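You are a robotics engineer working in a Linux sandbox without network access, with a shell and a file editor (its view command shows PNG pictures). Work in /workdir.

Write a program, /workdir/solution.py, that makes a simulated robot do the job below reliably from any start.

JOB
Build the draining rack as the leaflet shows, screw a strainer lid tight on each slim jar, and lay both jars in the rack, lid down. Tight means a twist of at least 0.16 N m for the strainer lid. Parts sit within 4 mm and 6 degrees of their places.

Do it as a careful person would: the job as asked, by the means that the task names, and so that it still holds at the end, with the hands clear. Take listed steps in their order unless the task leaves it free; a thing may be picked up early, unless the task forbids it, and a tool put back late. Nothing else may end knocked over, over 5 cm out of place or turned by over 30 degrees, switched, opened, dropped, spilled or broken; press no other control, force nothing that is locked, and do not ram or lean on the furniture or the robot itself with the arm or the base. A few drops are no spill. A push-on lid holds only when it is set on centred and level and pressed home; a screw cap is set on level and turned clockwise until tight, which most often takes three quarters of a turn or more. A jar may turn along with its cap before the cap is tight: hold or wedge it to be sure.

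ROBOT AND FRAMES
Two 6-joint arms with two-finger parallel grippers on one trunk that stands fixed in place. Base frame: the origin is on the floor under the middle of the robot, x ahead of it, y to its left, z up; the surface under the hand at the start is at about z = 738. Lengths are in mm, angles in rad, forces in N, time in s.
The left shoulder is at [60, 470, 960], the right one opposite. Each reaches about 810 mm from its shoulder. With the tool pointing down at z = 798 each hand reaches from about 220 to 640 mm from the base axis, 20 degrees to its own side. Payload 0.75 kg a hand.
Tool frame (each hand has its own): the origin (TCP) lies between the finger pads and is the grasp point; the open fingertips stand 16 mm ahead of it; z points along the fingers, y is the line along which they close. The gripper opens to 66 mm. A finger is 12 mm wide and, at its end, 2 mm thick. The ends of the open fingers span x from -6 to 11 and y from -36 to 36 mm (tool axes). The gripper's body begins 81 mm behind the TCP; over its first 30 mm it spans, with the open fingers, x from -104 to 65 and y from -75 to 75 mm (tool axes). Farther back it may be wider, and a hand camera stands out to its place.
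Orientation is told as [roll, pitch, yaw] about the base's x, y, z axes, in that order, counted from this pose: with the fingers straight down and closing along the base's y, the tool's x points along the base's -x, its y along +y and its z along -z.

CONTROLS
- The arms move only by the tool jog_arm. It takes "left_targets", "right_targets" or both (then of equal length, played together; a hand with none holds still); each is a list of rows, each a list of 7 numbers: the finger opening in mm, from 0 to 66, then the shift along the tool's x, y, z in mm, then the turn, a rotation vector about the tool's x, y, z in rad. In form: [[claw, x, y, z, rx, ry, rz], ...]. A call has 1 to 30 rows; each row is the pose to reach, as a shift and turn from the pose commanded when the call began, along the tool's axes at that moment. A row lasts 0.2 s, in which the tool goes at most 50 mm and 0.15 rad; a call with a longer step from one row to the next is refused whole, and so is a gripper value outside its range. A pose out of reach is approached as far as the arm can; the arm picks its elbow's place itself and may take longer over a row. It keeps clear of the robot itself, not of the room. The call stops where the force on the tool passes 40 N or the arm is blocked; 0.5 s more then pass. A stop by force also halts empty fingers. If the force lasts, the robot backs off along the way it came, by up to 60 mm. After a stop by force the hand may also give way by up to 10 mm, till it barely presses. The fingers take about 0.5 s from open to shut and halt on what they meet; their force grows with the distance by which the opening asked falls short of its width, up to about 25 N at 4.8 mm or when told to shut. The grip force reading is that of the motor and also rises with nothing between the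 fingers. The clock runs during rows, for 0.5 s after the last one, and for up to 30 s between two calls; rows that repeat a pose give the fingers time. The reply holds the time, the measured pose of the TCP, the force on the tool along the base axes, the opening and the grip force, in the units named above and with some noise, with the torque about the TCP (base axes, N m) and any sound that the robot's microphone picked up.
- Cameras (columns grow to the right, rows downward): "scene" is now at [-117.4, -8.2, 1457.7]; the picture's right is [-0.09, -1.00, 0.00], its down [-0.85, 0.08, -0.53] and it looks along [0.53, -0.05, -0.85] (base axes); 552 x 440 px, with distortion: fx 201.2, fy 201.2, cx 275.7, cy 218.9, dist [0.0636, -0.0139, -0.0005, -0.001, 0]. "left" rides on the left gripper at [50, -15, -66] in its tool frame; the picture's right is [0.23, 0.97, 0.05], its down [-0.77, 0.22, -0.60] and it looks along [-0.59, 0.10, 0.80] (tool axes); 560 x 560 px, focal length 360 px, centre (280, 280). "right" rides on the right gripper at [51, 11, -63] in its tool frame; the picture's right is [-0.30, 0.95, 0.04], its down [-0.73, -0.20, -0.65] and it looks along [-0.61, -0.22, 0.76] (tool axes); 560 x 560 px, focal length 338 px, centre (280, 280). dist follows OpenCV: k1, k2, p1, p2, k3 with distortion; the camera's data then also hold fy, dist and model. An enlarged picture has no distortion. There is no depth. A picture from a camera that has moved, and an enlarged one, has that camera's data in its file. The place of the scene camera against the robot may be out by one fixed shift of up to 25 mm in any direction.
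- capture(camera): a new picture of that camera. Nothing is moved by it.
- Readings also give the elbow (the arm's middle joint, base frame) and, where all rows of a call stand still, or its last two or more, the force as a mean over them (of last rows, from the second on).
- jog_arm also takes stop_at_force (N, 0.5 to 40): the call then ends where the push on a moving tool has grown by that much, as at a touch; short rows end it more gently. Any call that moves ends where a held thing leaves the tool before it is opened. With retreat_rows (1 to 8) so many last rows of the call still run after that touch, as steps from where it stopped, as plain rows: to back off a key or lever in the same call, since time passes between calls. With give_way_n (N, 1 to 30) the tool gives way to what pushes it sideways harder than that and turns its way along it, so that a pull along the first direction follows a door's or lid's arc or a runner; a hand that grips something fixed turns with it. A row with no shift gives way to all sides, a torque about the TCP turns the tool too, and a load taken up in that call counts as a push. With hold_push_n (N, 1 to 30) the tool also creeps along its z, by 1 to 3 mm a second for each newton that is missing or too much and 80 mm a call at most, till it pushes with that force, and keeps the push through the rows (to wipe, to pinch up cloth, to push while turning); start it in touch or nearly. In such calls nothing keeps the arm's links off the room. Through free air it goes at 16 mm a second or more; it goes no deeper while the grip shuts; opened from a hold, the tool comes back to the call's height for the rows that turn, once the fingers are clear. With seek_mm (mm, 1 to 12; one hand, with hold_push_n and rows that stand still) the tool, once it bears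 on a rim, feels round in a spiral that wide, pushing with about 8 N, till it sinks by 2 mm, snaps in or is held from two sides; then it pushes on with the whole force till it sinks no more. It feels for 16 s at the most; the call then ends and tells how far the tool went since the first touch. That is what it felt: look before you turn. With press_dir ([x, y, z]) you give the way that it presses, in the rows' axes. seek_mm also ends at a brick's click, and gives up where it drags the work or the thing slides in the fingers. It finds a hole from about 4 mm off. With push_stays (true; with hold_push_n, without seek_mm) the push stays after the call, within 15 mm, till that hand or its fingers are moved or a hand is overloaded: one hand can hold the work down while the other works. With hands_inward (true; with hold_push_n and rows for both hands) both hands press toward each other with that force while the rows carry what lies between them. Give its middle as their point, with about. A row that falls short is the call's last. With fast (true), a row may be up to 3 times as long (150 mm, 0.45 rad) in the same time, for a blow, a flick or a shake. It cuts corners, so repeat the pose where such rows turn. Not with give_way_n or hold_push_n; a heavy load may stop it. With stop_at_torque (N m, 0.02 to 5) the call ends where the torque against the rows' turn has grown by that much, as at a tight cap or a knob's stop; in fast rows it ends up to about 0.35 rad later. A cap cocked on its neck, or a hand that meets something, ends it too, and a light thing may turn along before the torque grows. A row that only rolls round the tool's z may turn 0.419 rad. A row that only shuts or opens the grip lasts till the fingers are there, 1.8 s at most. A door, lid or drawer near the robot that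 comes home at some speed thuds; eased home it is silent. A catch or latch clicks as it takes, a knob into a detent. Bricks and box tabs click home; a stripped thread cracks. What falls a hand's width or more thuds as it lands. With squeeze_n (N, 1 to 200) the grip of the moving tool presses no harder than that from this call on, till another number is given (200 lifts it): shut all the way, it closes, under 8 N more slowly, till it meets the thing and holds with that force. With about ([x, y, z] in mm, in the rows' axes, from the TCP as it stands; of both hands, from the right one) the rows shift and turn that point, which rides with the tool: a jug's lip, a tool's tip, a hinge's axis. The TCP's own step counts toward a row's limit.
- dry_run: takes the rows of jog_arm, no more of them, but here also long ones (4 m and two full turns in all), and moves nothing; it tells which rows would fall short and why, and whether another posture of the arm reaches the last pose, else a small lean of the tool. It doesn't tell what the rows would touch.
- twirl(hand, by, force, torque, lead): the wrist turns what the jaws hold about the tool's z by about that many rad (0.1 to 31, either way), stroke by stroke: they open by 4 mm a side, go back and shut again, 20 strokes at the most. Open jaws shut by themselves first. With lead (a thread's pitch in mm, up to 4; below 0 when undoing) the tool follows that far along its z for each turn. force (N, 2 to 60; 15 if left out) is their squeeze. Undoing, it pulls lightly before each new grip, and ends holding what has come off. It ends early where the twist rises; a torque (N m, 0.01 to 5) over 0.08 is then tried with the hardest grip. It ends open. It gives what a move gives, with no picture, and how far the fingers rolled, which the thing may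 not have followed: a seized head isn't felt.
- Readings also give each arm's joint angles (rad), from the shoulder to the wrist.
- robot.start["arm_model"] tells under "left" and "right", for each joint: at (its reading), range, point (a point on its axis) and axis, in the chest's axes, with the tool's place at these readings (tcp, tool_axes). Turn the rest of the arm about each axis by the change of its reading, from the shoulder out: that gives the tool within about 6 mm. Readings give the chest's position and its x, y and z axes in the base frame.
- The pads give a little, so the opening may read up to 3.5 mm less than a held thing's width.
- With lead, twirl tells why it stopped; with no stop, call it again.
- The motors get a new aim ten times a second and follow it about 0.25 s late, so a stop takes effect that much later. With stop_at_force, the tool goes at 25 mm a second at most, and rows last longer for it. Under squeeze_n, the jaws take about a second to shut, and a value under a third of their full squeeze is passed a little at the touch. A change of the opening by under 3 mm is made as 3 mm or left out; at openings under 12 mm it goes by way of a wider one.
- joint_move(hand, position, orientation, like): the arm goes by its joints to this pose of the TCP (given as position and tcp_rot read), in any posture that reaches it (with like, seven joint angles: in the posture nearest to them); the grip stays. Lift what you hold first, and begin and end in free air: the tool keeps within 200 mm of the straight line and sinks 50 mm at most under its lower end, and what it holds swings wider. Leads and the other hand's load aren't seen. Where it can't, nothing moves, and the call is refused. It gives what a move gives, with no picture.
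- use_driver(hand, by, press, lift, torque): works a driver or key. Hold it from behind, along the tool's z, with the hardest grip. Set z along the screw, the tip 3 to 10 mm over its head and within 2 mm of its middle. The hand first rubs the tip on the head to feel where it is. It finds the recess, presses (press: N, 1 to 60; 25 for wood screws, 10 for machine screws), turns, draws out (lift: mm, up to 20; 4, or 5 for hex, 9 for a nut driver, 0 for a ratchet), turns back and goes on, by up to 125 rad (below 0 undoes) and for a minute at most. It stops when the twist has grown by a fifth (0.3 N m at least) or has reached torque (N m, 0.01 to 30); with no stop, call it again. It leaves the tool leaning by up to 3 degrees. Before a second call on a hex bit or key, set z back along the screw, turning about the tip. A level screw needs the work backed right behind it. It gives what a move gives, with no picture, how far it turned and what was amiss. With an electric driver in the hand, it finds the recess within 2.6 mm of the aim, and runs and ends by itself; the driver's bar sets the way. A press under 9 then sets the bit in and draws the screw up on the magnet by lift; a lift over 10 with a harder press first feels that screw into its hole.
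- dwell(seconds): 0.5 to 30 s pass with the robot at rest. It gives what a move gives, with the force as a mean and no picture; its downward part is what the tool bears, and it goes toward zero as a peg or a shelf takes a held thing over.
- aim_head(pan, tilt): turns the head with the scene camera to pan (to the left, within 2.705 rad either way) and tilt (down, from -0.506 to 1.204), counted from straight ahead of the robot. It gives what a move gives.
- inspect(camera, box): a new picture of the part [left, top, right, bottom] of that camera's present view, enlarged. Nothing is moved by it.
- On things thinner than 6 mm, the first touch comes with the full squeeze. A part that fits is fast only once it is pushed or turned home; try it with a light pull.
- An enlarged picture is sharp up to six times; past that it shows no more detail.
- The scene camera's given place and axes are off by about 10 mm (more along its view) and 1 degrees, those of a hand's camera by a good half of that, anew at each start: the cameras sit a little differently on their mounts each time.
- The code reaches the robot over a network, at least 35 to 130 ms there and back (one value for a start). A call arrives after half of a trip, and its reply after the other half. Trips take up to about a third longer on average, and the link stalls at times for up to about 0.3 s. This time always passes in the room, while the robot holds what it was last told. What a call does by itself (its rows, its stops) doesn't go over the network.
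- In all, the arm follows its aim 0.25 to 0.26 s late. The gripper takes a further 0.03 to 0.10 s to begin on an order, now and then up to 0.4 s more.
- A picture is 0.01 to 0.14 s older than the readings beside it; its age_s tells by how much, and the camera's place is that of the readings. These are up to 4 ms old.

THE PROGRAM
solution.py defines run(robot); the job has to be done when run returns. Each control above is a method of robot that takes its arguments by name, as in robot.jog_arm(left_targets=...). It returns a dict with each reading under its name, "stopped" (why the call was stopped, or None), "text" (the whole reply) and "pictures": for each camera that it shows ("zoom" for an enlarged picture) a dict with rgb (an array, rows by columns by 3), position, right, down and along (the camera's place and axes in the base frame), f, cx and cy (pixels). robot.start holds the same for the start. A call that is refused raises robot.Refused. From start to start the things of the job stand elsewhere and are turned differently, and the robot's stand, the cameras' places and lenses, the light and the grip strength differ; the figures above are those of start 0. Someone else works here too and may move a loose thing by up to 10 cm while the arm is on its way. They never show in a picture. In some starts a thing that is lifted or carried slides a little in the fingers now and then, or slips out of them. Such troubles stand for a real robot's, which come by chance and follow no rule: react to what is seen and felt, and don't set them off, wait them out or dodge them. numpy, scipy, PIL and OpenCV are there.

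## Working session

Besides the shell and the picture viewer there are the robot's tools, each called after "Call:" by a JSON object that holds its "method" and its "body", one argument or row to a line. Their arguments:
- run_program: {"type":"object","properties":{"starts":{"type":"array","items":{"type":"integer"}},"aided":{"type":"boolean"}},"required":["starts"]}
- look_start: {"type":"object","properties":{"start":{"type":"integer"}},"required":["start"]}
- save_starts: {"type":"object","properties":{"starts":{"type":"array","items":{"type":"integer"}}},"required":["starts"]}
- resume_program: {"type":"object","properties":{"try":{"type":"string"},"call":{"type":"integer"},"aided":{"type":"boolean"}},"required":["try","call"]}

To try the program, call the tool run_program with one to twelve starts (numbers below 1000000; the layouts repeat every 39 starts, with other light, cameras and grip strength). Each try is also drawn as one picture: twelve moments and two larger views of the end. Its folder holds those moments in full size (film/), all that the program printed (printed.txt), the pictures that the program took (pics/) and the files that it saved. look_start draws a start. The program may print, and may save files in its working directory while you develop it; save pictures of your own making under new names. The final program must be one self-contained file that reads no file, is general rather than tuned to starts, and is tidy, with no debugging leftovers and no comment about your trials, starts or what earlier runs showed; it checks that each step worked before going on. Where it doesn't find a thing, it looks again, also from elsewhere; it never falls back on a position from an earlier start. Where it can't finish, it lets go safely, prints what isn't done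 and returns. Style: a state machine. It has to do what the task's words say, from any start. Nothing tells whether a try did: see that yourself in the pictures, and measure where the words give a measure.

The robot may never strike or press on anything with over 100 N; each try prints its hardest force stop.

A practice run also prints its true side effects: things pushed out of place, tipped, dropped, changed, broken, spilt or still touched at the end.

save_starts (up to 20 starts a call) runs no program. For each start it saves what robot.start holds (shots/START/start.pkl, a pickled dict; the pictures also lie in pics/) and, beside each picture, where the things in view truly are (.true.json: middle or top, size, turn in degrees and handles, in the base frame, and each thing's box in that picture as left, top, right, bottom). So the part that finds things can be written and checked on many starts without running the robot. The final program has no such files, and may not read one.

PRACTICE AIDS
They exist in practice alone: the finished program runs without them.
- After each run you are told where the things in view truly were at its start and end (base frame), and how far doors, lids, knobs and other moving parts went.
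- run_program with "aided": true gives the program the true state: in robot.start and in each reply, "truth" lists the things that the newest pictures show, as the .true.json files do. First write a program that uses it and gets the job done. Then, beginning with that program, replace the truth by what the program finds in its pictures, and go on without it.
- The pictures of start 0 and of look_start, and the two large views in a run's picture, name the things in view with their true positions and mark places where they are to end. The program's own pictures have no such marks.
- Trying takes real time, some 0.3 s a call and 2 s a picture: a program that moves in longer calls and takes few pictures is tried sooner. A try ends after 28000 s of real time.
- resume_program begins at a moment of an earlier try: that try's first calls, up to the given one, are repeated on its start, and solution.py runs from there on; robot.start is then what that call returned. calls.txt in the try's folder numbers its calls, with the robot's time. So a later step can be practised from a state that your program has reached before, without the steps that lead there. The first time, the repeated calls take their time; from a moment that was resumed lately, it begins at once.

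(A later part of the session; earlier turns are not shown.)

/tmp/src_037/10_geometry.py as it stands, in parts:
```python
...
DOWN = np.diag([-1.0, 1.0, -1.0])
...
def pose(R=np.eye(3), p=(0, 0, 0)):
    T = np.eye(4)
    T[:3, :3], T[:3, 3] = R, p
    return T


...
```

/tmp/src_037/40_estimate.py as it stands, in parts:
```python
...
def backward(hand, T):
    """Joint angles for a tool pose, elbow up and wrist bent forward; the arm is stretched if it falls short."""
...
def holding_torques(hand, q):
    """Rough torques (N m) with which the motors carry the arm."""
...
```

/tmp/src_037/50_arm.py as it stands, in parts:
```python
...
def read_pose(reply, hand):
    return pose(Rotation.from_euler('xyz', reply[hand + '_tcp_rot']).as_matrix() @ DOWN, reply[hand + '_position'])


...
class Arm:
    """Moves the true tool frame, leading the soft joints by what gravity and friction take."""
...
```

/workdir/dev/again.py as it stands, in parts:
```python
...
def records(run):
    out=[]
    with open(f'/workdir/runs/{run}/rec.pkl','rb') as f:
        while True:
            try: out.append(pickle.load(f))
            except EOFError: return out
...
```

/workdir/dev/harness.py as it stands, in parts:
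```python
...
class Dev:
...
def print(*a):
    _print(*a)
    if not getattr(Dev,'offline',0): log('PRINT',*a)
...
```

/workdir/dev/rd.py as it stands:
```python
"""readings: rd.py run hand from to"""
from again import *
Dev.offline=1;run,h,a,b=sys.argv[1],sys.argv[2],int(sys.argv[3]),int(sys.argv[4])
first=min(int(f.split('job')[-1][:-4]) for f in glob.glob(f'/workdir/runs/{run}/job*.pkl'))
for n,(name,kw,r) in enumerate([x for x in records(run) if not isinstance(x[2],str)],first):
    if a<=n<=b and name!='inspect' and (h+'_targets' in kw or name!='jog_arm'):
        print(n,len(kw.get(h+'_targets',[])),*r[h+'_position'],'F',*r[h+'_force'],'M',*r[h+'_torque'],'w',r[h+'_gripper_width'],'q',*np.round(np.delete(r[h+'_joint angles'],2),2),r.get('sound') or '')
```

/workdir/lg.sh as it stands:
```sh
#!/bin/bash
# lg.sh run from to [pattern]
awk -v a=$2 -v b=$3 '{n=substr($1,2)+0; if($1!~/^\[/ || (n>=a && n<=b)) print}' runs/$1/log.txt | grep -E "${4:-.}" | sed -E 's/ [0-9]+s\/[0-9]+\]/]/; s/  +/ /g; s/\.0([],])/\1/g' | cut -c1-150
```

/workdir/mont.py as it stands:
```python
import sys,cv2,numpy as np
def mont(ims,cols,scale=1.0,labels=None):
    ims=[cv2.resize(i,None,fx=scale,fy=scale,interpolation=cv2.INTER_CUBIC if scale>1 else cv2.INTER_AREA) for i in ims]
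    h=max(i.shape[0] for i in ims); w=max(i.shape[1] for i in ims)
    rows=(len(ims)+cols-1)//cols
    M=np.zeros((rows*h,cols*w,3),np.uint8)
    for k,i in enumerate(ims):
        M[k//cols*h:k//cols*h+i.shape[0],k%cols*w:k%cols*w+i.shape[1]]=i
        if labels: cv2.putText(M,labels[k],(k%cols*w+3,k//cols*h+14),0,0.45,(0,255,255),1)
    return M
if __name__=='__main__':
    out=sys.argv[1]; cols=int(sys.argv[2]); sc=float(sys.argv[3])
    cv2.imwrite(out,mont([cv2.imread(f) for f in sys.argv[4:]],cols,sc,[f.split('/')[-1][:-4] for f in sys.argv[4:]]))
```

```bash
cd /workdir && cat > /tmp/t1.py <<'E'
from again import *
Dev.offline=1;run='039_start99'
first=min(int(f.split('job')[-1][:-4]) for f in glob.glob(f'/workdir/runs/{run}/job*.pkl'))
for n,(name,kw,r) in enumerate([x for x in records(run) if not isinstance(x[2],str)],first):
    if 638<=n<=700 and name!='inspect':
        print(n,name,[k for k in kw],r.get('right_position'),np.round(np.delete(r['right_joint angles'],2),3),r.get('left_position'),r['stopped'] or '')
        if n in (644,645): print(r['text'][:900])
E
./py /tmp/t1.py; sed -n 1,163p src/70_handling.py
```

```text
638 jog_arm ['right_targets'] [455.5, -75.8, 857.0] [0.78 0.95 0.72 0.02 1.57 0.53] [443.7, -73.3, 812.1] 
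642 jog_arm ['right_targets'] [455.8, -75.6, 856.9] [0.78 0.95 0.72 0.02 1.57 0.5 ] [443.5, -73.5, 812.1] 
643 jog_arm ['right_targets'] [460.0, -74.6, 906.8] [0.77 0.97 0.52 0.02 1.74 0.5 ] [443.4, -73.5, 812.1] 
644 jog_arm ['right_targets'] [287.7, -463.2, 1010.8] [ 0.04 -0.4   2.13 -0.02  1.44 -0.51] [443.4, -73.5, 812.1] 
t: 926.9
left_position: [443.4, -73.5, 812.1]
left_tcp_rot: [-0.434, -1.501, -1.143]
left_force: [-2.0, 1.8, 4.4]
left_mean force: [-1.96, 1.48, 4.32]
left_torque: [0.02, -0.01, 0.05]
left_gripper_width: 54.0
left_grip_force: 20.9
left_joint angles: [0.73, 1.145, 0.0, 1.18, 2.065, 1.018, -2.414]
left_elbow: [282.0, 272.0, 1029.8]
right_position: [287.7, -463.2, 1010.8]
right_tcp_rot: [0.005, 0.039, 0.55]
right_force: [4.7, 0.9, 2.2]
right_mean force: [3.81, 0.42, 1.51]
right_torque: [0.08, 0.13, -0.02]
right_gripper_width: 66.0
right_grip_force: 0.1
right_joint angles: [0.042, -0.396, 0.0, 2.133, -0.016, 1.442, -0.506]
right_elbow: [-1.1, -473.0, 1260.0]
right joints allow a turn about the tool's z of: [3.491, -2.443]
chest position: [-0.0, -0.0, 959.9]
chest axes: [[1.0, 0.0, 0.0001], [0.0, 1.0, 0.0], [-0.0001, 0.0, 1.0]]
head pan, tilt: [0.0, 0.899]
645 jog_arm ['left_targets'] [287.7, -463.2, 1010.9] [ 0.04 -0.4   2.13 -0.02  1.44 -0.51] [444.2, -74.9, 889.9] stopped in row 6 (left hand): the held thing left the tool; the commanded pose is now the measured one
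t: 930.1
left_position: [444.2, -74.9, 889.9]
left_tcp_rot: [-0.515, -1.501, -1.068]
left_force: [-0.7, -0.1, 0.1]
left_torque: [-0.13, 0.03, -0.06]
left_gripper_width: 0.0
left_grip_force: 16.3
left_joint angles: [0.73, 0.958, 0.0, 1.262, 2.004, 0.977, -2.299]
left_elbow: [268.9, 283.9, 1084.2]
right_position: [287.7, -463.2, 1010.9]
right_tcp_rot: [0.005, 0.039, 0.55]
right_force: [-0.8, -0.3, -0.4]
right_torque: [0.04, -0.05, -0.04]
right_gripper_width: 66.0
right_grip_force: 0.1
right_joint angles: [0.042, -0.398, 0.0, 2.133, -0.016, 1.442, -0.506]
right_elbow: [-1.1, -473.0, 1260.0]
left joints allow a turn about the tool's z of: [0.698, -5.236]
chest position: [-0.0, -0.0, 959.9]
chest axes: [[1.0, 0.0, 0.0], [0.0, 1.0, 0.0], [0.0, 0.0, 1.0]]
head pan, tilt: [0.0, 0.899]
stopped in row 6 (left hand): the held thing left the tool; the commanded pose is now the measured one
646 dwell ['seconds'] [287.7, -463.2, 1010.9] [ 0.04 -0.4   2.13 -0.02  1.44 -0.51] [444.2, -74.9, 889.9] 
647 dwell ['seconds'] [287.7, -463.2, 1010.9] [ 0.04 -0.4   2.13 -0.02  1.44 -0.51] [444.2, -74.9, 889.9] 
648 jog_arm ['left_targets'] [287.7, -463.2, 1010.9] [ 0.04 -0.4   2.13 -0.02  1.44 -0.51] [444.3, -74.9, 890.0] 
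649 jog_arm ['left_targets'] [287.7, -463.2, 1010.9] [ 0.04 -0.4   2.13 -0.02  1.44 -0.51] [445.9, -15.7, 918.8] 
650 joint_move ['hand', 'position', 'orientation', 'like'] [287.7, -463.2, 1010.9] [ 0.04 -0.4   2.13 -0.02  1.44 -0.51] [445.9, -15.6, 918.8] 
654 jog_arm ['left_targets'] [287.7, -463.2, 1010.9] [ 0.04 -0.4   2.13 -0.02  1.44 -0.51] [295.2, 458.4, 1012.1] 
658 jog_arm ['right_targets'] [491.4, -131.7, 955.3] [ 0.66  0.8   0.68  0.01  1.7  -1.28] [295.2, 458.4, 1012.1] 
660 jog_arm ['right_targets'] [328.7, -119.7, 970.7] [ 1.    0.21  1.62 -0.21  1.18  0.83] [295.2, 458.4, 1012.1] 
662 jog_arm ['right_targets'] [452.9, -117.2, 952.1] [ 0.75  0.81  0.67 -0.05  1.81 -0.41] [295.2, 458.4, 1012.1] 
666 jog_arm ['right_targets'] [400.6, -281.7, 870.2] [ 0.04  0.85  1.64  1.14  1.85 -2.6 ] [295.1, 458.5, 1012.1] 
667 jog_arm ['right_targets'] [398.9, -281.8, 856.2] [ 0.04  0.89  1.64  1.13  1.84 -2.63] [295.1, 458.5, 1012.1] 
670 jog_arm ['right_targets'] [393.5, -268.5, 842.5] [ 0.07  0.91  1.64  1.15  1.81 -2.66] [295.1, 458.5, 1012.1] 
671 jog_arm ['right_targets'] [393.6, -268.7, 842.2] [ 0.07  0.91  1.64  1.15  1.81 -2.66] [295.1, 458.5, 1012.1] 
674 jog_arm ['right_targets'] [373.9, -234.7, 823.2] [ 0.15  0.94  1.69  1.2   1.75 -2.72] [295.1, 458.5, 1012.1] 
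675 jog_arm ['right_targets'] [374.3, -234.2, 823.4] [ 0.15  0.94  1.69  1.21  1.75 -2.72] [295.1, 458.5, 1012.1] 
678 jog_arm ['right_targets'] [374.1, -234.2, 823.3] [ 0.16  0.94  1.69  1.21  1.74 -2.73] [295.1, 458.5, 1012.0] 
679 jog_arm ['right_targets'] [373.1, -233.9, 823.1] [ 0.16  0.94  1.69  1.21  1.74 -2.73] [295.1, 458.5, 1012.0] 
680 jog_arm ['right_targets'] [373.1, -233.9, 823.1] [ 0.16  0.94  1.69  1.21  1.74 -2.73] [295.1, 458.5, 1012.0] 
681 jog_arm ['right_targets'] [373.0, -233.8, 822.8] [ 0.16  0.94  1.69  1.21  1.74 -2.73] [295.1, 458.5, 1012.0] 
682 jog_arm ['right_targets'] [374.7, -233.4, 836.3] [ 0.16  0.91  1.7   1.21  1.75 -2.7 ] [295.1, 458.5, 1012.0] 
685 jog_arm ['right_targets'] [354.2, -100.9, 940.8] [ 0.58  0.87  0.98  0.94  1.99 -0.36] [295.0, 458.5, 1012.0] 
686 jog_arm ['right_targets'] [310.1, -18.8, 870.6] [0.84 1.12 0.56 0.68 1.97 0.86] [295.0, 458.5, 1012.0] 
687 jog_arm ['left_targets'] [310.1, -18.8, 870.5] [0.84 1.12 0.56 0.68 1.97 0.86] [217.1, 9.5, 995.5] 
691 jog_arm ['right_targets'] [308.1, -18.1, 850.5] [0.84 1.14 0.59 0.68 1.93 0.82] [217.0, 9.5, 995.5] 
695 jog_arm ['right_targets'] [307.6, -18.5, 837.0] [0.84 1.18 0.57 0.68 1.93 0.81] [217.0, 9.5, 995.5] 
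699 jog_arm ['right_targets'] [310.0, -16.4, 838.5] [0.84 1.18 0.56 0.68 1.92 0.81] [217.0, 9.5, 995.5] 
# ---------------------------------------------------------------- taking and setting down

ON_TABLE = doubt((1, 1, 0.05), (0.03, 0.03, 0.5))
WORK_MIDDLE = np.array([360.0, -55.0])
ENOUGH_ROOM = {'side': 7, 'rail': 5, 'jar': 10, 'lid': 10, 'closed jar': 10}
Grip = namedtuple('Grip', 'T width opening back merit', defaults=[0.0])  # T is the tool's pose in the thing's frame


def from_above(point, closing, lean=0.0, depth=0.0):
    """A grip with the fingers down, closing along a heading; `point` lies `depth` ahead of the tool's origin."""
    return pose(rot_z(closing - np.pi / 2) @ DOWN @ rot_y(lean), point) @ shift(x=-3, z=-depth)


def backed_off(T, distance):
    """The tool drawn back along its fingers, and lifted a little if they are level."""
    return shift(z=distance * max(0.5 + T[2, 2], 0)) @ T @ shift(z=-distance)


def flat(T):
    """A pose on the table as x, y and yaw."""
    return np.r_[T[:2, 3], heading(T[:3, 0])]


def standing(x, y, yaw=0.0, z=0.0):
    return pose(rot_z(yaw), (x, y, z))


def best_of(options, complaint):
    """What follows the score in the option with the highest one."""
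    if not options:
        raise Trouble(complaint)
    return max(options, key=lambda option: option[0])[1:]


class Workplace(Scene):
    """A scene in which the hands take, carry and let go of things."""

    def __init__(self, robot):
        super().__init__(robot)
        self.tried = []  # the tool's poses in the grips since the last one that worked

    def confirm(self, thing, *cameras):
        """Makes sure that a thing is where it is thought to be, and sharpens that."""
        if refuted(self.look(thing, *cameras)):
            if not self.held(thing):
                self.lose(thing)
            raise Trouble('the %s is not where it was' % thing.kind)

    def grip_options(self, arm, thing, grips, place=None):
        """Rates those of the grips that the arm can take on a thing, where it is or at another place."""
        place, enough, options = thing.place if place is None else place, ENOUGH_ROOM[thing.kind], []
        but = [thing] + [other for other in self.arms if not other.load]
        for grip in grips(self, arm, place):
            T = place @ grip.T
            ease = min(arm.room(T), arm.room(backed_off(T, grip.back)))
            if ease < 0.07 or apply(T, HAND_CLOUD)[:, 2].min() < self.table.at[2] + 6:
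                continue
            points = np.array([arm.points(backed_off(T, way), grip.opening, False) for way in (0, 15, grip.back)])
            heights = points[..., 2] - self.table.at[2]
            rooms = np.minimum(self.gaps(points, arm, but), heights).min(axis=1).clip(max=enough)
            if rooms.min() > -3:
                merit = grip.merit - 5 * sum(norm((T - failed) @ (0, 0, -50, 1)) < 15 for failed in self.tried)
                options.append((merit + rooms.min() + 0.3 * rooms[1] + 10 * min(ease, 0.25), arm, thing, grip))
        return options

    def close_in(self, arm, thing, grip, helper=None):
        """Brings the open fingers round a thing."""
        self.tried.append(thing.place @ grip.T)
        self.travel(arm, backed_off(thing.place @ grip.T, grip.back))
        thing.loosen(RESTING[thing.kind] / 3)
        self.confirm(thing, helper, arm)
        arm.claw = grip.opening
        for distance in (grip.back - 15, 0):
            arm.reach(backed_off(thing.place @ grip.T, distance), 10.0, 1.5, 1)
            self.confirm(thing, helper, arm)
        if arm.miss(thing.place @ grip.T) > 1.2:
            arm.reach(thing.place @ grip.T, 4.0, 1.2, 2)

    def take(self, usual, things, grips, rise):
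        """Picks up one of the things, first any in the way, with the usual hand unless the other does far better."""
        things = [thing for thing in things if norm(thing.middle[:2] - WORK_MIDDLE) < 210] or things
        options = [(score + 8 * (arm is usual), arm, *rest)
                   for free, thing in product(self.arms, things) if not free.load
                   for score, arm, *rest in self.grip_options(free, thing, grips)]
        if not options:
            self.lose(things[0])
        arm, thing, grip = best_of(options, 'no hand gets at the %s as it seems to lie' % things[0].kind)
        if not self.other(arm).load:
            self.park(self.other(arm))
        self.close_in(arm, thing, grip)
        arm.take_over(thing, grip)
        self.tried.clear()
        arm.withdraw(shift(z=rise) @ arm.place, 6.0)
        thing.loosen(thing.about_parent(SLIDING / 4))
        self.measure((None, arm), thing)

    def measure(self, cameras, load, *targets):
        """Looks at the thing in hand and at the things that are to take it."""
        views = [self.picture(camera, load.corners, 35.0) for camera in cameras]
        for target in targets:
            target.loosen(RESTING[target.kind] / 8)
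            self.fit_in_turn(target, views)
        load.loosen(self.slack(load) / 18)
        if all(refuted(self.fit(load, views, size * self.slack(load))) for size in (1, 2)):
            raise Trouble('the %s is not where the hand should have it' % load.kind)

    def standing_room(self, thing, T):
        return self.gaps(apply(T, CLOUDS[thing.kind]), but=[thing]).min()

    def landing(self, arm, places):
        """The best of the rated places at which the arm can stand its load, turned whichever way suits it."""
        for _, place in sorted(places, key=lambda rated: -rated[0]):
            options = []
            for T in [place @ spin for spin in turned(np.eye(4), 12)]:
                goal = arm.bringing(T)
                if min(arm.room(goal), arm.room(backed_off(goal, 70))) > 0.07:
                    room = min(self.room(arm, backed_off(goal, way), FULL_OPEN, loaded=False) for way in (0, 30, 60))
                    if room > 3:
                        options.append((min(room, 15) - 3 * norm(to_twist(inverse(arm.place) @ goal)[3:]), T))
            if options:
                return max(options, key=lambda option: option[0])[1]
        raise Trouble('there is no place to set the %s down' % arm.load.kind)

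    def set_down(self, arm, places, back):
        """Lowers the held thing at one of the rated places until the table holds the arm up, and lets go of it."""
        thing, T = arm.load, self.landing(arm, places)
        self.travel(arm, arm.bringing(shift(z=30) @ T))
        self.measure((None, arm), thing)
        for depth in range(2, 30, 3):
            arm.line(arm.bringing(shift(z=-depth) @ T), 4.0, free=False)
            early = thing.at[2] - T[2, 3]
            if early + depth > 3.5 or arm.reply[arm.hand + '_force'][2] > 10:
                break
        arm.line(shift(z=-1) @ arm.place, free=False)
        self.let_go(arm, min(arm.width + 20, FULL_OPEN), back)
        thing.loosen(doubt((0, 0, early), 0))
        height = apply(inverse(self.table.place), T[:3, 3])[2]
        thing.pin(standing(*flat(thing.T), height), np.diag([0, 0, 2, 300, 300, 0]))

    def let_go(self, arm, opening, back=0.0, up=0.0, onto=None):
        """Opens the fingers and draws them back, or up, past the sides of what they held."""
        if arm.load:
            arm.load.hand_over(onto or self.table)
            arm.load.loosen(doubt(1, 1))
            arm.load = None
        arm.grip(opening)
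        across = arm.place[:3, 1]
        arm.withdraw(shift(*up * unit(EZ - across[2] * across)) @ backed_off(arm.place, back), 10.0)

    def disengage(self, arm, release):
        """Gets a hand clear of whatever it was at; it keeps its load unless told to release it."""
        arm.note(self.robot.dwell(seconds=0.5))
        if arm.load and not arm.gripping:
            arm.load.hand_over(self.table)
            self.lose(arm.load)
            arm.load = None
        if arm.load and not release:
            arm.withdraw(shift(z=AMPLE - max(self.room(arm, arm.place), 0)) @ arm.place, 5.0)
        elif arm.load or self.room(arm, arm.place) < 20:
            self.let_go(arm, min(max(arm.width, arm.claw) + 12, FULL_OPEN), 60)
        arm.anchor()
```

```bash
cd /workdir && cat > /tmp/t2.py <<'E'
from again import *
Dev.offline=1;run=sys.argv[1];h=sys.argv[2];a,b=int(sys.argv[3]),int(sys.argv[4])
first=min(int(f.split('job')[-1][:-4]) for f in glob.glob(f'/workdir/runs/{run}/job*.pkl'))
cmd=None
np.set_printoptions(precision=1,suppress=True,linewidth=200)
for n,(name,kw,r) in enumerate([x for x in records(run) if not isinstance(x[2],str)],first):
    if name=='joint_move' and kw['hand']==h:
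        cmd=pose(Rotation.from_euler('xyz',kw['orientation']).as_matrix()@DOWN,kw['position']); print(n,'anchor')
    elif name=='jog_arm' and h+'_targets' in kw and cmd is not None:
        row=np.array(kw[h+'_targets'][-1][1:]); cmd=cmd@pose(Rotation.from_rotvec(row[3:]).as_matrix(),row[:3])
    else:
        if name=='jog_arm' and r['stopped']: print(n,r['stopped'][:80])
        continue
    if a<=n<=b:
        q=backward(h,read_pose(r,h)); 
        print(n,1000*(backward(h,cmd)-q-Arm.SOFTNESS*holding_torques(h,q)),np.round(q*1000))
E
./py /tmp/t2.py 039_start99 right 560 760
```

```text
3 anchor
561 [-3.5 18.6  1.7  3.5  2.5  2.6] [ 447.  793. 1346.  -20. 1026.  -21.]
564 [-2.5 17.6  3.   1.   2.2 -0.2] [ 446.  794. 1345.  -17. 1027.  -19.]
565 [ -2.7 -17.5  -6.    2.7   5.7  -6.4] [ 447.  740. 1338.  -19. 1087.  -13.]
568 [ 1.9 15.4 -8.  -0.6  5.9 -1.7] [  778.   805.   837.    -5.  1543. -2329.]
569 [ 3.3 15.  -4.2 -1.5  3.1 -5.3] [  793.   816.   814.    -4.  1555. -2441.]
573 [-3.9 18.6 -0.5  3.1  1.4 -0.7] [  792.   828.   898.    -1.  1452. -2451.]
577 [-1.9 19.5 -8.3 -1.   2.7  5.2] [  791.   831.   893.    -0.  1457. -2452.]
578 [ 3.3 11.9  5.8 -0.9 -4.3  5.4] [  791.   839.   879.    -0.  1464. -2453.]
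579 [  3.3 -18.4   7.9  -1.2  -2.9   5.4] [  791.   834.   885.     0.  1459. -2452.]
583 [ 3.8 20.2 12.  -1.  -3.8  1.3] [  791.   840.   900.    -1.  1429. -2448.]
587 [  0.4 -25.9  10.5   0.9  -9.3  -1.6] [  793.   834.   864.    -1.  1474. -2445.]
588 [  2.6 -15.2   1.9  -3.2  -2.3   1.1] [  812.   779.   991.   -46.  1363. -2409.]
589 [  2.1  18.7 -10.5  -1.7   7.8  -2. ] [  813.   779.   996.   -48.  1353. -2406.]
593 [ 0.5 -9.2 -7.8 -2.   7.9 -0.2] [  817.   767.  1014.   -56.  1337. -2402.]
594 [ -5.2  22.9 -15.7   0.2  10.9  -1.9] [  818.   768.  1014.   -58.  1339. -2403.]
595 [ -5.3  19.2 -12.4   3.4   9.3  -2.2] [  818.   771.  1011.   -59.  1340. -2402.]
599 [-1.2 20.8 -3.9 -2.1  7.9  1.7] [  814.   781.  1031.   -57.  1304. -2401.]
603 [ 0.2 28.5 -4.7  3.   1.7 11.3] [  821.   806.   985.   -74.  1344. -2015.]
604 [ 1.1 28.7 -6.2  5.2  4.2 13.6] [  824.   833.   934.   -80.  1391. -1626.]
605 [ -3.4  19.3  11.3   3.8 -10.4   8.2] [  822.   874.   858.   -75.  1458. -1237.]
606 [-3.4 26.1 -2.2  3.   1.6  9.5] [ 817.  897.  815.  -63. 1493. -857.]
607 [-3.5 27.3 -5.3  3.6  3.4 10.4] [ 809.  918.  774.  -47. 1527. -489.]
608 [-3.2 24.2 -0.4  3.2  1.2  8.4] [ 799.  933.  747.  -26. 1548. -132.]
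609 [-3.8 29.8 -3.9  4.3  6.7  8.7] [ 789.  927.  760.   -6. 1538.  213.]
610 [-4.8 -5.7  0.   7.   4.   8. ] [ 781.  918.  779.   11. 1523.  547.]
611 [-4.7 -4.5 -2.4  6.4  4.9  4.7] [ 774.  897.  819.   27. 1491.  875.]
612 [-4.6 -3.2 -5.   5.6  7.1  5.6] [ 769.  871.  868.   39. 1450. 1193.]
613 [-4.4 -8.5  4.4  4.6 -1.6  4.5] [ 766.  851.  907.   46. 1418. 1508.]
614 [ -2.2 -14.4  14.5  -1.6  -9.1   8.7] [ 765.  833.  943.   51. 1384. 1817.]
615 [  1.7 -11.9  10.1  -2.3  -6.7  10.4] [ 769.  810.  988.   43. 1345. 2128.]
616 [  2.4 -11.8   9.   -3.2  -4.8  10.4] [ 774.  793. 1020.   32. 1313. 2447.]
617 [  1.3 -11.7   1.9  -0.4   5.9  -7.7] [ 775.  792. 1022.   30. 1312. 2432.]
618 [  1.7 -11.7   1.9  -1.3   3.7  -4.2] [ 775.  792. 1021.   31. 1314. 2429.]
619 [  2.5 -11.7  -0.4  -0.8   5.1  -1.3] [  823.   842.   924.   -76.  1398. -1554.]
620 [-4.1 -7.9 -2.8  0.2  1.5 -3.9] [  814.   784.  1029.   -52.  1308. -2402.]
621 [-4.1 -7.8 -2.9  0.2  1.6 -1.9] [  814.   784.  1029.   -52.  1308. -2404.]
624 [  3.9  26.8 -10.7  -5.1   6.4  16.1] [  822.   804.   993.   -69.  1339. -2012.]
625 [ 2.4 24.1 -5.9 -2.1  4.6  9. ] [  827.   840.   926.   -80.  1398. -1611.]
626 [-4.1 23.  -5.2  3.7  6.   6.9] [  827.   880.   851.   -80.  1459. -1214.]
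627 [-4.5 25.  -8.7  4.4  7.2  9.3] [ 821.  916.  783.  -68. 1516. -831.]
628 [-4.4 15.5  8.5  4.6 -7.5  9.3] [ 811.  954.  711.  -48. 1573. -460.]
629 [-3.4 16.2  6.4  1.3 -4.5  9.1] [ 798.  968.  685.  -22. 1592. -103.]
630 [-3.9 -8.2 -2.9  1.3  5.1 26.4] [ 786.  957.  707.    2. 1576.  223.]
631 [-4.7 21.6 -4.2  3.1  3.9 25.1] [ 785.  959.  703.    4. 1578.  287.]
632 [ -5.  -13.2   6.6   4.   -2.5  36.2] [ 783.  958.  706.    7. 1577.  337.]
633 [-4.5 -9.5 -0.4  3.8  3.9 35.7] [ 781.  952.  717.   11. 1568.  386.]
634 [-4.8 -6.4  1.   4.3  4.6 37.1] [ 780.  952.  718.   13. 1567.  431.]
635 [ -4.5 -13.3   6.7   2.9  -2.4  41.9] [ 778.  951.  720.   17. 1567.  470.]
636 [-5.4 -8.8 -2.3  5.1  4.1 39.1] [ 778.  944.  733.   17. 1557.  511.]
637 [-5.8 21.4 -4.7  5.7  3.9 50. ] [ 777.  944.  732.   19. 1557.  539.]
638 [ -2.4  18.5  -4.3  -2.6   3.1 -37.8] [ 777.  950.  721.   20. 1564.  533.]
642 [-2.5 17.2 -1.9 -1.8  2.9 -1.1] [ 777.  952.  719.   19. 1564.  497.]
643 [-2.6 17.8 -4.7  0.6  6.7 -1.6] [ 774.  971.  514.   17. 1745.  503.]
644 [ -7.4 -19.8  15.3   0.4  -2.   -5.4] [  43. -396. 2132.  -15. 1442. -505.]
645 stopped in row 6 (left hand): the held thing left the tool; the commanded pose i
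658 [  6.6 -20.7  49.   -5.5 -22.1   2.5] [  661.   797.   680.    10.  1698. -1281.]
660 [ 10.6 -29.3  20.5 -11.6  -1.9  12.7] [1005.  210. 1619. -214. 1172.  830.]
662 [  1.   -9.2  28.3  -4.8 -11.3   7.3] [ 750.  814.  667.  -49. 1810. -405.]
666 [ -4.9   6.   12.   -9.6  -8.4 -22.5] [   41.   851.  1643.  1139.  1855. -2602.]
667 [ -5.7   7.8   7.1  -5.1  -8.8 -17.4] [   42.   886.  1633.  1129.  1846. -2628.]
670 [ -1.5   2.2  24.9  -0.3 -10.7 -19.4] [   73.   913.  1638.  1145.  1814. -2658.]
671 [ -6.5 -23.8  23.9  -3.5  -9.9 -14.3] [   72.   913.  1639.  1145.  1813. -2664.]
674 [  1.    2.4  24.5   2.2 -13.3 -13. ] [  156.   940.  1687.  1205.  1746. -2723.]
675 [ -4.9 -21.8  24.7  -1.  -13.2 -15.1] [  156.   941.  1687.  1209.  1745. -2721.]
678 [  2.8 -19.5  22.4  -1.7 -13.2 -12.4] [  156.   941.  1688.  1209.  1745. -2724.]
679 [  1.7 -18.8  18.4  -2.3 -12.   -9.4] [  157.   940.  1692.  1210.  1744. -2727.]
680 [  1.6 -18.8  18.8  -2.3 -12.   -9.4] [  157.   940.  1692.  1210.  1744. -2727.]
681 [  1.  -19.4  20.1  -0.6 -11.7 -10.2] [  158.   941.  1690.  1208.  1744. -2726.]
682 [  0.7 -24.9  13.1  -0.2   2.4  -5.6] [  158.   906.  1700.  1213.  1754. -2698.]
685 [ -0.7  -3.   13.6 -10.1  -2.5   1.2] [ 580.  875.  983.  937. 1985. -360.]
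686 [  3.  -18.2  62.3  -6.4 -24.4 -17.6] [ 838. 1123.  553.  681. 1968.  859.]
691 [  3.5  -7.2  40.   -7.8 -15.  -10.5] [ 838. 1138.  595.  679. 1922.  821.]
695 [  2.2 -23.3  58.3  -8.4 -26.  -17.2] [ 838. 1176.  571.  682. 1926.  816.]
699 [  2.9 -36.9  71.7  -9.  -33.5 -18.6] [ 837. 1178.  556.  680. 1923.  808.]
704 [  2.4 -61.1  66.5  -9.7 -26.8 -17.5] [ 837. 1182.  468.  704. 1994.  864.]
710 [  1.8 -44.2  43.2 -11.6 -20.5 -14.8] [ 838. 1134.  567.  698. 1964.  852.]
715 [  2.4 -32.2  61.5  -8.3 -27.2 -17.4] [ 837. 1136.  570.  686. 1939.  827.]
719 [  1.5 -19.5  54.7  -6.8 -27.2 -17. ] [ 838. 1168.  581.  683. 1922.  814.]
723 [  1.6 -36.8  78.4 -10.4 -36.6 -22.6] [ 838. 1171.  557.  683. 1921.  810.]
728 [  1.3 -68.9  79.3 -11.3 -35.7 -26.6] [ 838. 1184.  454.  708. 1999.  873.]
734 [  0.4 -37.8  33.  -10.3 -13.1 -13.8] [ 839. 1117.  590.  696. 1949.  846.]
739 [ -0.3 -24.   63.1 -12.6 -33.9 -20.1] [ 834. 1158.  571.  692. 1944.  829.]
743 [  5.  -41.1  75.1 -12.4 -36.4 -24.1] [ 835. 1155.  563.  689. 1931.  821.]
747 [  4.4  -4.5  35.1  -8.8 -16.1  -8.5] [ 836. 1165.  609.  682. 1895.  793.]
751 [  3.6 -10.6  47.   -9.8 -21.3 -16.3] [ 836. 1171.  597.  683. 1901.  801.]
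752 [ -2.4 -45.4  56.9 -11.  -21.7 -18. ] [ 827. 1064.  554.  716. 2013.  889.]
760 [ -6.4 -24.   20.2   2.6   3.4 -14.3] [  355.   577.  1945.  1922.  1311. -2611.]
```

```bash
cd /workdir && grep -n "\.send(\|except\|lose_command\|command_known\|anchor()" src/*.py; sed -n 1,110p src/60_scene.py
```

```text
src/50_arm.py:30:        self.command_known = False
src/50_arm.py:64:    def lose_command(self):
src/50_arm.py:66:        self.command_known = False
src/50_arm.py:70:        if self.command_known:
src/50_arm.py:78:        except self.robot.Refused:
src/50_arm.py:80:        self.command, self.command_known = T, True
src/50_arm.py:96:                self.lose_command()
src/50_arm.py:119:        stopped = self.send(commands + commands[-1:] * 2)
src/50_arm.py:122:        if free and self.command_known:
src/50_arm.py:193:        stopped = self.send([self.command] * 3, **options)
src/60_scene.py:334:        arm.anchor()
src/70_handling.py:161:        arm.anchor()
src/90_job.py:52:            arm.anchor()
src/90_job.py:145:        except (Trouble, self.robot.Refused) as trouble:
# ---------------------------------------------------------------- looking at the work

HEAD_TILT = 0.9
AMPLE = 30.0
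COUNTS = {'lid': 2, 'jar': 2, 'rail': 3, 'base': 1, 'side': 2, 'rail board': 1, 'jar board': 1}
RESTING = {'lid': doubt((2, 2, 4), (0.7, 0.7, 0)), 'jar': doubt((2, 2, 4), (0.2, 0.2, 0)),
           'base': doubt((2, 2, 0.2), (0.1, 0.1, 3)), 'side': doubt((2, 2, 2), (0.3, 2, 1.5)),
           'rail': doubt((2, 2, 5), (0, 2, 3)), 'closed jar': doubt((2, 2, 2), (0.5, 0.5, 0)),
           'rail board': doubt((3, 3, 0.5), (0.1, 0.1, 3)), 'jar board': doubt((3, 3, 0.5), (0.1, 0.1, 3))}
SLIDING = doubt((7, 0.6, 7), (1.5, 8, 1.5))
STRAY_MERIT = 0.17
LOOKALIKES = {'base': 30 * EY, 'rail': 42 * EX}  # shifts after which most of the outline still fits
CLEAREST = ('base', 'lid', 'rail', 'side', 'closed jar', 'jar', 'jar board', 'rail board')
COVERS = {'side': 'rail', 'rail': 'closed jar'}
BOARD_LOADS = {'jar board': ('lid', 'jar'), 'rail board': ('rail',)}
SEEKING_STANDS = (((-1, 60), (0.7, 55), (-0.2, 62)), ((1.1, 64), (-0.6, 50), (0.3, 72)))
SWEEP = [(x, y, 45) for x in (360, 560) for y in (-430, -230, -30, 170, 370)]


def confirmed(matches):
    return any(match.good for match in matches) and sum(match.merit for match in matches) > 0


def refuted(matches):
    return any(match.refuted for match in matches) and not confirmed(matches)


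def most_central(views, point):
    return min(views, key=lambda view: norm(view.pixels(apply(inverse(view.camera.place), point)) - view.size / 2))


def clearest_first(things):
    return sorted(things, key=lambda thing: CLEAREST.index(thing.kind))


def middle_of(things):
    return np.mean([thing.at for thing in things], axis=0)


class Scene:
    """The arms, the cameras and the things, with the means to look at them."""

    def __init__(self, robot):
        self.robot, self.stands = robot, list(SEEKING_STANDS)
        self.left, self.right = self.arms = [Arm(robot, hand) for hand in ('left', 'right')]
        self.start_afresh()

    def start_afresh(self):
        self.belief = Belief()
        for arm in self.arms:
            arm.enrol(self.belief)
        self.table = Node(self.belief, None, shift(z=740), doubt((0, 0, 10), 0))
        self.head = self.lens = None
        self.things = []
        self.missing = [Thing(self.belief, kind) for kind, count in COUNTS.items() for _ in range(count)]
        self.base, = [thing for thing in self.missing if thing.kind == 'base']

    def aim_head(self):
        self.robot.aim_head(pan=0.0, tilt=HEAD_TILT)
        self.robot.dwell(seconds=1.0)
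        self.lens = self.robot.capture(camera='scene')['pictures']['scene']
        self.head = Node(self.belief, None, View(self.lens).told, doubt((12, 12, 18), 1.0))

    def lose(self, thing):
        self.things.remove(thing)
        self.missing.append(thing)

    def regain(self, thing):
        self.missing.remove(thing)
        self.things.append(thing)

    @property
    def wanted(self):
        """The missing things that the job cannot do without."""
        return clearest_first(thing for thing in self.missing if thing.kind not in BOARD_LOADS)

    def all(self, *kinds):
        return [thing for thing in self.things if thing.kind in kinds]

    def held(self, thing):
        return thing in (self.left.load, self.right.load)

    def resting(self, kind):
        return [thing for thing in self.all(kind) if not self.held(thing)]

    def rides(self, thing):
        """Whether a thing has been put on the base."""
        over = (np.abs(apply(inverse(self.base.place), thing.at)[:2]) < (105, 80)).all()
        return over and thing is not self.base and not self.held(thing)

    def riders(self, *kinds):
        return [thing for thing in self.all(*kinds) if self.rides(thing)]

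    def covered(self, thing):
        """Whether a part of the rack is held in its place, and largely hidden, by those laid on it."""
        return self.rides(thing) and bool(self.riders(COVERS.get(thing.kind)))

    def slack(self, thing):
        """How far a thing may have slid in the fingers or been nudged where it lies."""
        if self.held(thing):
            return thing.about_parent(SLIDING)
        if self.rides(thing) or thing.toppled:
            return thing.freedoms @ doubt(4, 3)
        return thing.freedoms @ doubt((5, 5, 0.5), (0.2, 4 if thing.kind in ('side', 'rail') else 0.2, 6))

    @property
    def carrier(self):
        """The arm whose load is dealt with first."""
        return self.right if self.right.load else self.left
```

```bash
cd /workdir && ./lg.sh 039_start101 120 260 'STATE|PRINT|MOVED|carried|FOOT|GRIP|truth' | head -80; ./py dev/rd.py 039_start101 right 141 200
```

```text
[123] STATE check
[126] STATE take_side
[126] GRIP right side [ 503. -389. 58.] [ 0. 19. 63.] z [-0.2 0. -1. ] w 5 m 11.4
[140] carried side [502, -384, 791] -> [502, -383, 827] 76.0 0
[141] STATE slot_side
[146] carried side [502, -383, 827] -> [291, -142, 831] 94.0 7
[150] carried side [291, -142, 831] -> [292, -143, 813] 94.0 7
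[151] FOOT_OFFSETS [-0.78 -8.2 15.95 -0.07 -7.19 31.93] lean -1.0
[154] carried side [292, -143, 813] -> [291, -143, 801] 93.0 7
[155] FOOT_OFFSETS [-0.36 -7.96 4.32 0.2 -7.01 19.88] lean -0.9
[158] carried side [291, -143, 801] -> [286, -143, 799] 93.0 7
[159] FOOT_OFFSETS [ 0.54 -2.48 2.57 0.83 -1.56 17.96] lean -0.8
[162] carried side [286, -143, 799] -> [285, -143, 796] 94.0 7
[163] FOOT_OFFSETS [ 0.25 -3.38 -1.15 0.44 -2.24 15.87] lean -1.0
[166] carried side [285, -143, 796] -> [283, -143, 798] 94.0 7
[167] FOOT_OFFSETS [-0.03 -0.53 1.92 0.54 0.38 17.2 ] lean -0.7
[171] FOOT_OFFSETS [ 0.25 -0.99 -0.78 0.76 0.1 15.86] lean -0.8
[174] carried side [283, -143, 798] -> [281, -144, 797] 93.0 6
[175] FOOT_OFFSETS [ 0.1 1.83 1.2 0.45 2.67 15.81] lean -0.7
[179] FOOT_OFFSETS [ 0.15 1.08 -0.45 1.22 2.16 16.08] lean -1.2
[183] FOOT_OFFSETS [ 0.41 1.97 0.97 0.48 2.8 15.48] lean -0.8
[187] FOOT_OFFSETS [-0.13 1.56 -0.39 0.57 2.55 15.47] lean -1.5
[190] carried side [281, -144, 797] -> [278, -143, 798] 94.0 6
[191] FOOT_OFFSETS [-0.05 3.92 2.31 0.42 4.68 16.21] lean -1.1
[194] carried side [278, -143, 798] -> [279, -143, 796] 94.0 7
[195] FOOT_OFFSETS [-0.31 2.93 -0.21 0.26 3.8 14.66] lean -1.5
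[195] PRINT slot_side: the side stays on the end of its slot
[195] STATE recover
[198] STATE check
[199] carried side [279, -143, 796] -> [279, -143, 828] 94.0 7
[201] STATE slot_side
[208] carried side [279, -143, 828] -> [289, -142, 824] 94.0 7
[212] carried side [289, -142, 824] -> [289, -143, 813] 93.0 7
[213] FOOT_OFFSETS [-0.02 -9.7 16.01 0.86 -8.72 31.82] lean -1.0
[216] carried side [289, -143, 813] -> [288, -143, 801] 93.0 7
[217] FOOT_OFFSETS [ 0.19 -8.9 4.71 0.66 -7.96 20.18] lean -1.0
[220] carried side [288, -143, 801] -> [281, -143, 800] 93.0 7
[221] FOOT_OFFSETS [ 0.34 -1.79 2.93 0.14 -0.8 18.86] lean -1.2
[224] carried side [281, -143, 800] -> [281, -143, 796] 93.0 6
[225] FOOT_OFFSETS [-0.7 -1.43 -0.36 -0.35 -0.55 14.58] lean -1.3
[229] FOOT_OFFSETS [ 0.05 -1.27 1.28 0.29 -0.4 16.21] lean -1.0
[233] FOOT_OFFSETS [-0.54 -0.07 1.22 0.38 0.67 14.9 ] lean -1.4
[236] carried side [281, -143, 796] -> [280, -143, 799] 93.0 7
[237] FOOT_OFFSETS [-0.01 -0.46 2.32 0.72 0.46 17.67] lean -0.8
[240] carried side [280, -143, 799] -> [279, -143, 796] 93.0 6
[241] FOOT_OFFSETS [-0.35 0.37 0.06 0.33 1.23 14.83] lean -1.4
[245] FOOT_OFFSETS [-0.38 0.17 2.14 0.87 1.03 16.87] lean -0.9
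[249] FOOT_OFFSETS [-0.15 2.38 0.52 0.22 3.18 14.86] lean -1.2
[253] FOOT_OFFSETS [-0.15 0.5 1.57 0.51 1.34 16.22] lean -0.8
[256] carried side [279, -143, 796] -> [276, -143, 797] 94.0 6
[257] FOOT_OFFSETS [-0.35 4.68 1.3 -0.11 5.33 14.15] lean -1.2
[257] PRINT slot_side: the side stays on the end of its slot
[257] STATE recover
[260] STATE check
142 30 271.1 -143.5 838.8 F 1.0 0.8 2.0 M -0.18 0.06 0.04 w 4.1 q 0.98 0.36 1.86 0.04 0.98 0.85 
143 1 271.1 -143.5 838.8 F 0.6 0.8 1.9 M -0.16 0.06 0.0 w 4.1 q 0.98 0.36 1.86 0.04 0.98 0.85 
148 11 271.8 -144.3 820.7 F 0.9 1.6 2.3 M -0.18 0.06 0.02 w 4.1 q 0.97 0.4 1.87 0.05 0.94 0.84 
152 9 271.6 -144.1 809.1 F 0.3 0.2 1.7 M -0.1 0.08 -0.02 w 4.1 q 0.97 0.43 1.87 0.06 0.91 0.84 
156 8 265.9 -143.7 807.1 F 3.7 4.8 -3.2 M -0.15 0.1 0.04 w 4.1 q 0.98 0.43 1.88 0.06 0.9 0.85 
160 10 266.3 -143.8 803.1 F -2.8 -2.2 2.5 M 0.06 -0.14 0.02 w 4.1 q 0.96 0.46 1.85 0.11 0.95 0.8 
164 3 264.5 -144.4 805.4 F 0.0 1.7 -3.8 M 0.05 -0.09 0.01 w 4.1 q 0.96 0.45 1.85 0.12 0.96 0.79 
168 10 264.6 -144.1 802.4 F -4.1 -4.4 2.9 M 0.11 -0.19 -0.02 w 4.1 q 0.94 0.49 1.81 0.16 1.01 0.74 
172 3 263.1 -144.7 803.4 F -3.6 -2.1 -0.1 M 0.16 -0.17 -0.07 w 4.1 q 0.94 0.49 1.81 0.17 1.03 0.73 
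176 10 263.2 -144.0 801.6 F -5.4 -4.3 4.9 M 0.07 -0.16 -0.05 w 4.1 q 0.92 0.52 1.76 0.21 1.09 0.7 
180 4 262.9 -144.1 802.1 F -1.2 -2.1 1.4 M 0.03 -0.15 0.0 w 4.1 q 0.91 0.53 1.76 0.22 1.11 0.69 
184 10 263.2 -143.8 800.8 F -5.4 -4.7 2.6 M 0.08 -0.16 -0.08 w 4.1 q 0.9 0.57 1.71 0.25 1.18 0.66 
188 4 261.6 -144.3 803.6 F 0.8 1.7 -3.2 M 0.12 -0.13 -0.04 w 4.1 q 0.89 0.56 1.71 0.26 1.19 0.65 
192 9 262.1 -144.0 800.3 F -5.1 -4.0 2.2 M 0.12 -0.12 -0.13 w 4.1 q 0.87 0.61 1.66 0.29 1.26 0.63 
196 0 262.2 -144.0 800.3 F -3.9 -4.5 1.6 M 0.13 -0.1 -0.14 w 4.1 q 0.87 0.61 1.66 0.29 1.26 0.63 
197 11 262.9 -144.1 831.7 F 1.1 2.7 -3.9 M 0.07 0.0 0.0 w 4.1 q 0.87 0.55 1.65 0.29 1.33 0.66 
198 0 262.9 -144.1 831.7 F 1.2 1.0 -3.7 M 0.07 -0.01 -0.01 w 4.1 q 0.87 0.55 1.65 0.29 1.33 0.66 
```

```bash
cd /workdir && sed -n 1,150p src/20_shapes.py | grep -n -i -B1 -A3 "slot" | head -70; cat dev/pic.py | head -30; ls runs/039_start101 | head
```

```text
6-
7:SLOT_X, SLOT_TOP, TRAY_FLOOR, RIM_TOP = 90.0, 19.3, 6.5, 17.0
8-NOTCHES = ((-41.9, 40.1), (11.3, 57.5), (46.7, 92.8))
9-NOTCH_RADIUS, BOARD_TOP = 5.6, 8.0
10-JAR_RADIUS, JAR_HEIGHT, BAY_X = 27.9, 107.7, 39.0
--
57-def base_shape():
58:    """Origin on the table midway between the slots, which run along y; the green tab is toward -y."""
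59-    shape = []
60:    for x in (-SLOT_X, SLOT_X):
61-        for s in (-1, 1):
62-            for xs, ys in (((x + 3 * s, x + 5.8 * s), (-67.3, 67.3)), ((x - 5.8, x + 5.8), (64.5 * s, 67.3 * s))):
63:                shape += [box(xs, ys, (TRAY_FLOOR, SLOT_TOP), 'dark'),
64:                          box(xs, ys, (SLOT_TOP, SLOT_TOP + 0.02), 'sheen')]
65-    for s in (-1, 1):
66-        shape += [box((107 * s, 110 * s), (-85, 85), (0, RIM_TOP)), box((-110, 110), (82 * s, 85 * s), (0, RIM_TOP))]
67-    return shape + [box((-30, 30), (-97, -84.9), (13.2, RIM_TOP), 'green'),
"""pic.py cols scale run:call ... -> /tmp/m.png (raw pictures; call with 'o' suffix = overlay)"""
from again import *
from mont import mont
ims=[];names=[];cache={}
for a in sys.argv[3:]:
    if ':' in a: run,a=a.split(':')
    if a.endswith('o') and not os.path.exists(f'/workdir/runs/{run}/ov/{int(a[:-1]):04d}.jpg'): print('no',a);continue
    if a.endswith('o'): ims.append(cv2.imread(f'/workdir/runs/{run}/ov/{int(a[:-1]):04d}.jpg'))
    else:
        if run not in cache: cache={run:[x for x in records(run) if not isinstance(x[2],str)]}
        first=min(int(f.split('job')[-1][:-4]) for f in glob.glob(f'/workdir/runs/{run}/job*.pkl'))
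        name,kw,r=cache[run][int(a)-first]
        if not r.get("pictures"): print("no",a);continue
        im=(255*(list(dec(r)['pictures'].values())[0]['rgb'][:,:,::-1]/255)**.7).astype(np.uint8)
        ims.append(np.ascontiguousarray(im if kw.get('camera')=='scene' else im[::-1,::-1]))
    names.append(run[-7:]+':'+a)
cv2.imwrite('/tmp/m.png',mont(ims,int(sys.argv[1]),float(sys.argv[2]),names))
calls.txt
film
film.png
job0.pkl
job123.pkl
job126.pkl
job141.pkl
job195.pkl
job198.pkl
job201.pkl
```

```bash
cd /workdir && ./py dev/pic.py 3 0.9 039_start101:169 171 193 195 308 310
```

```text
(no output)
```

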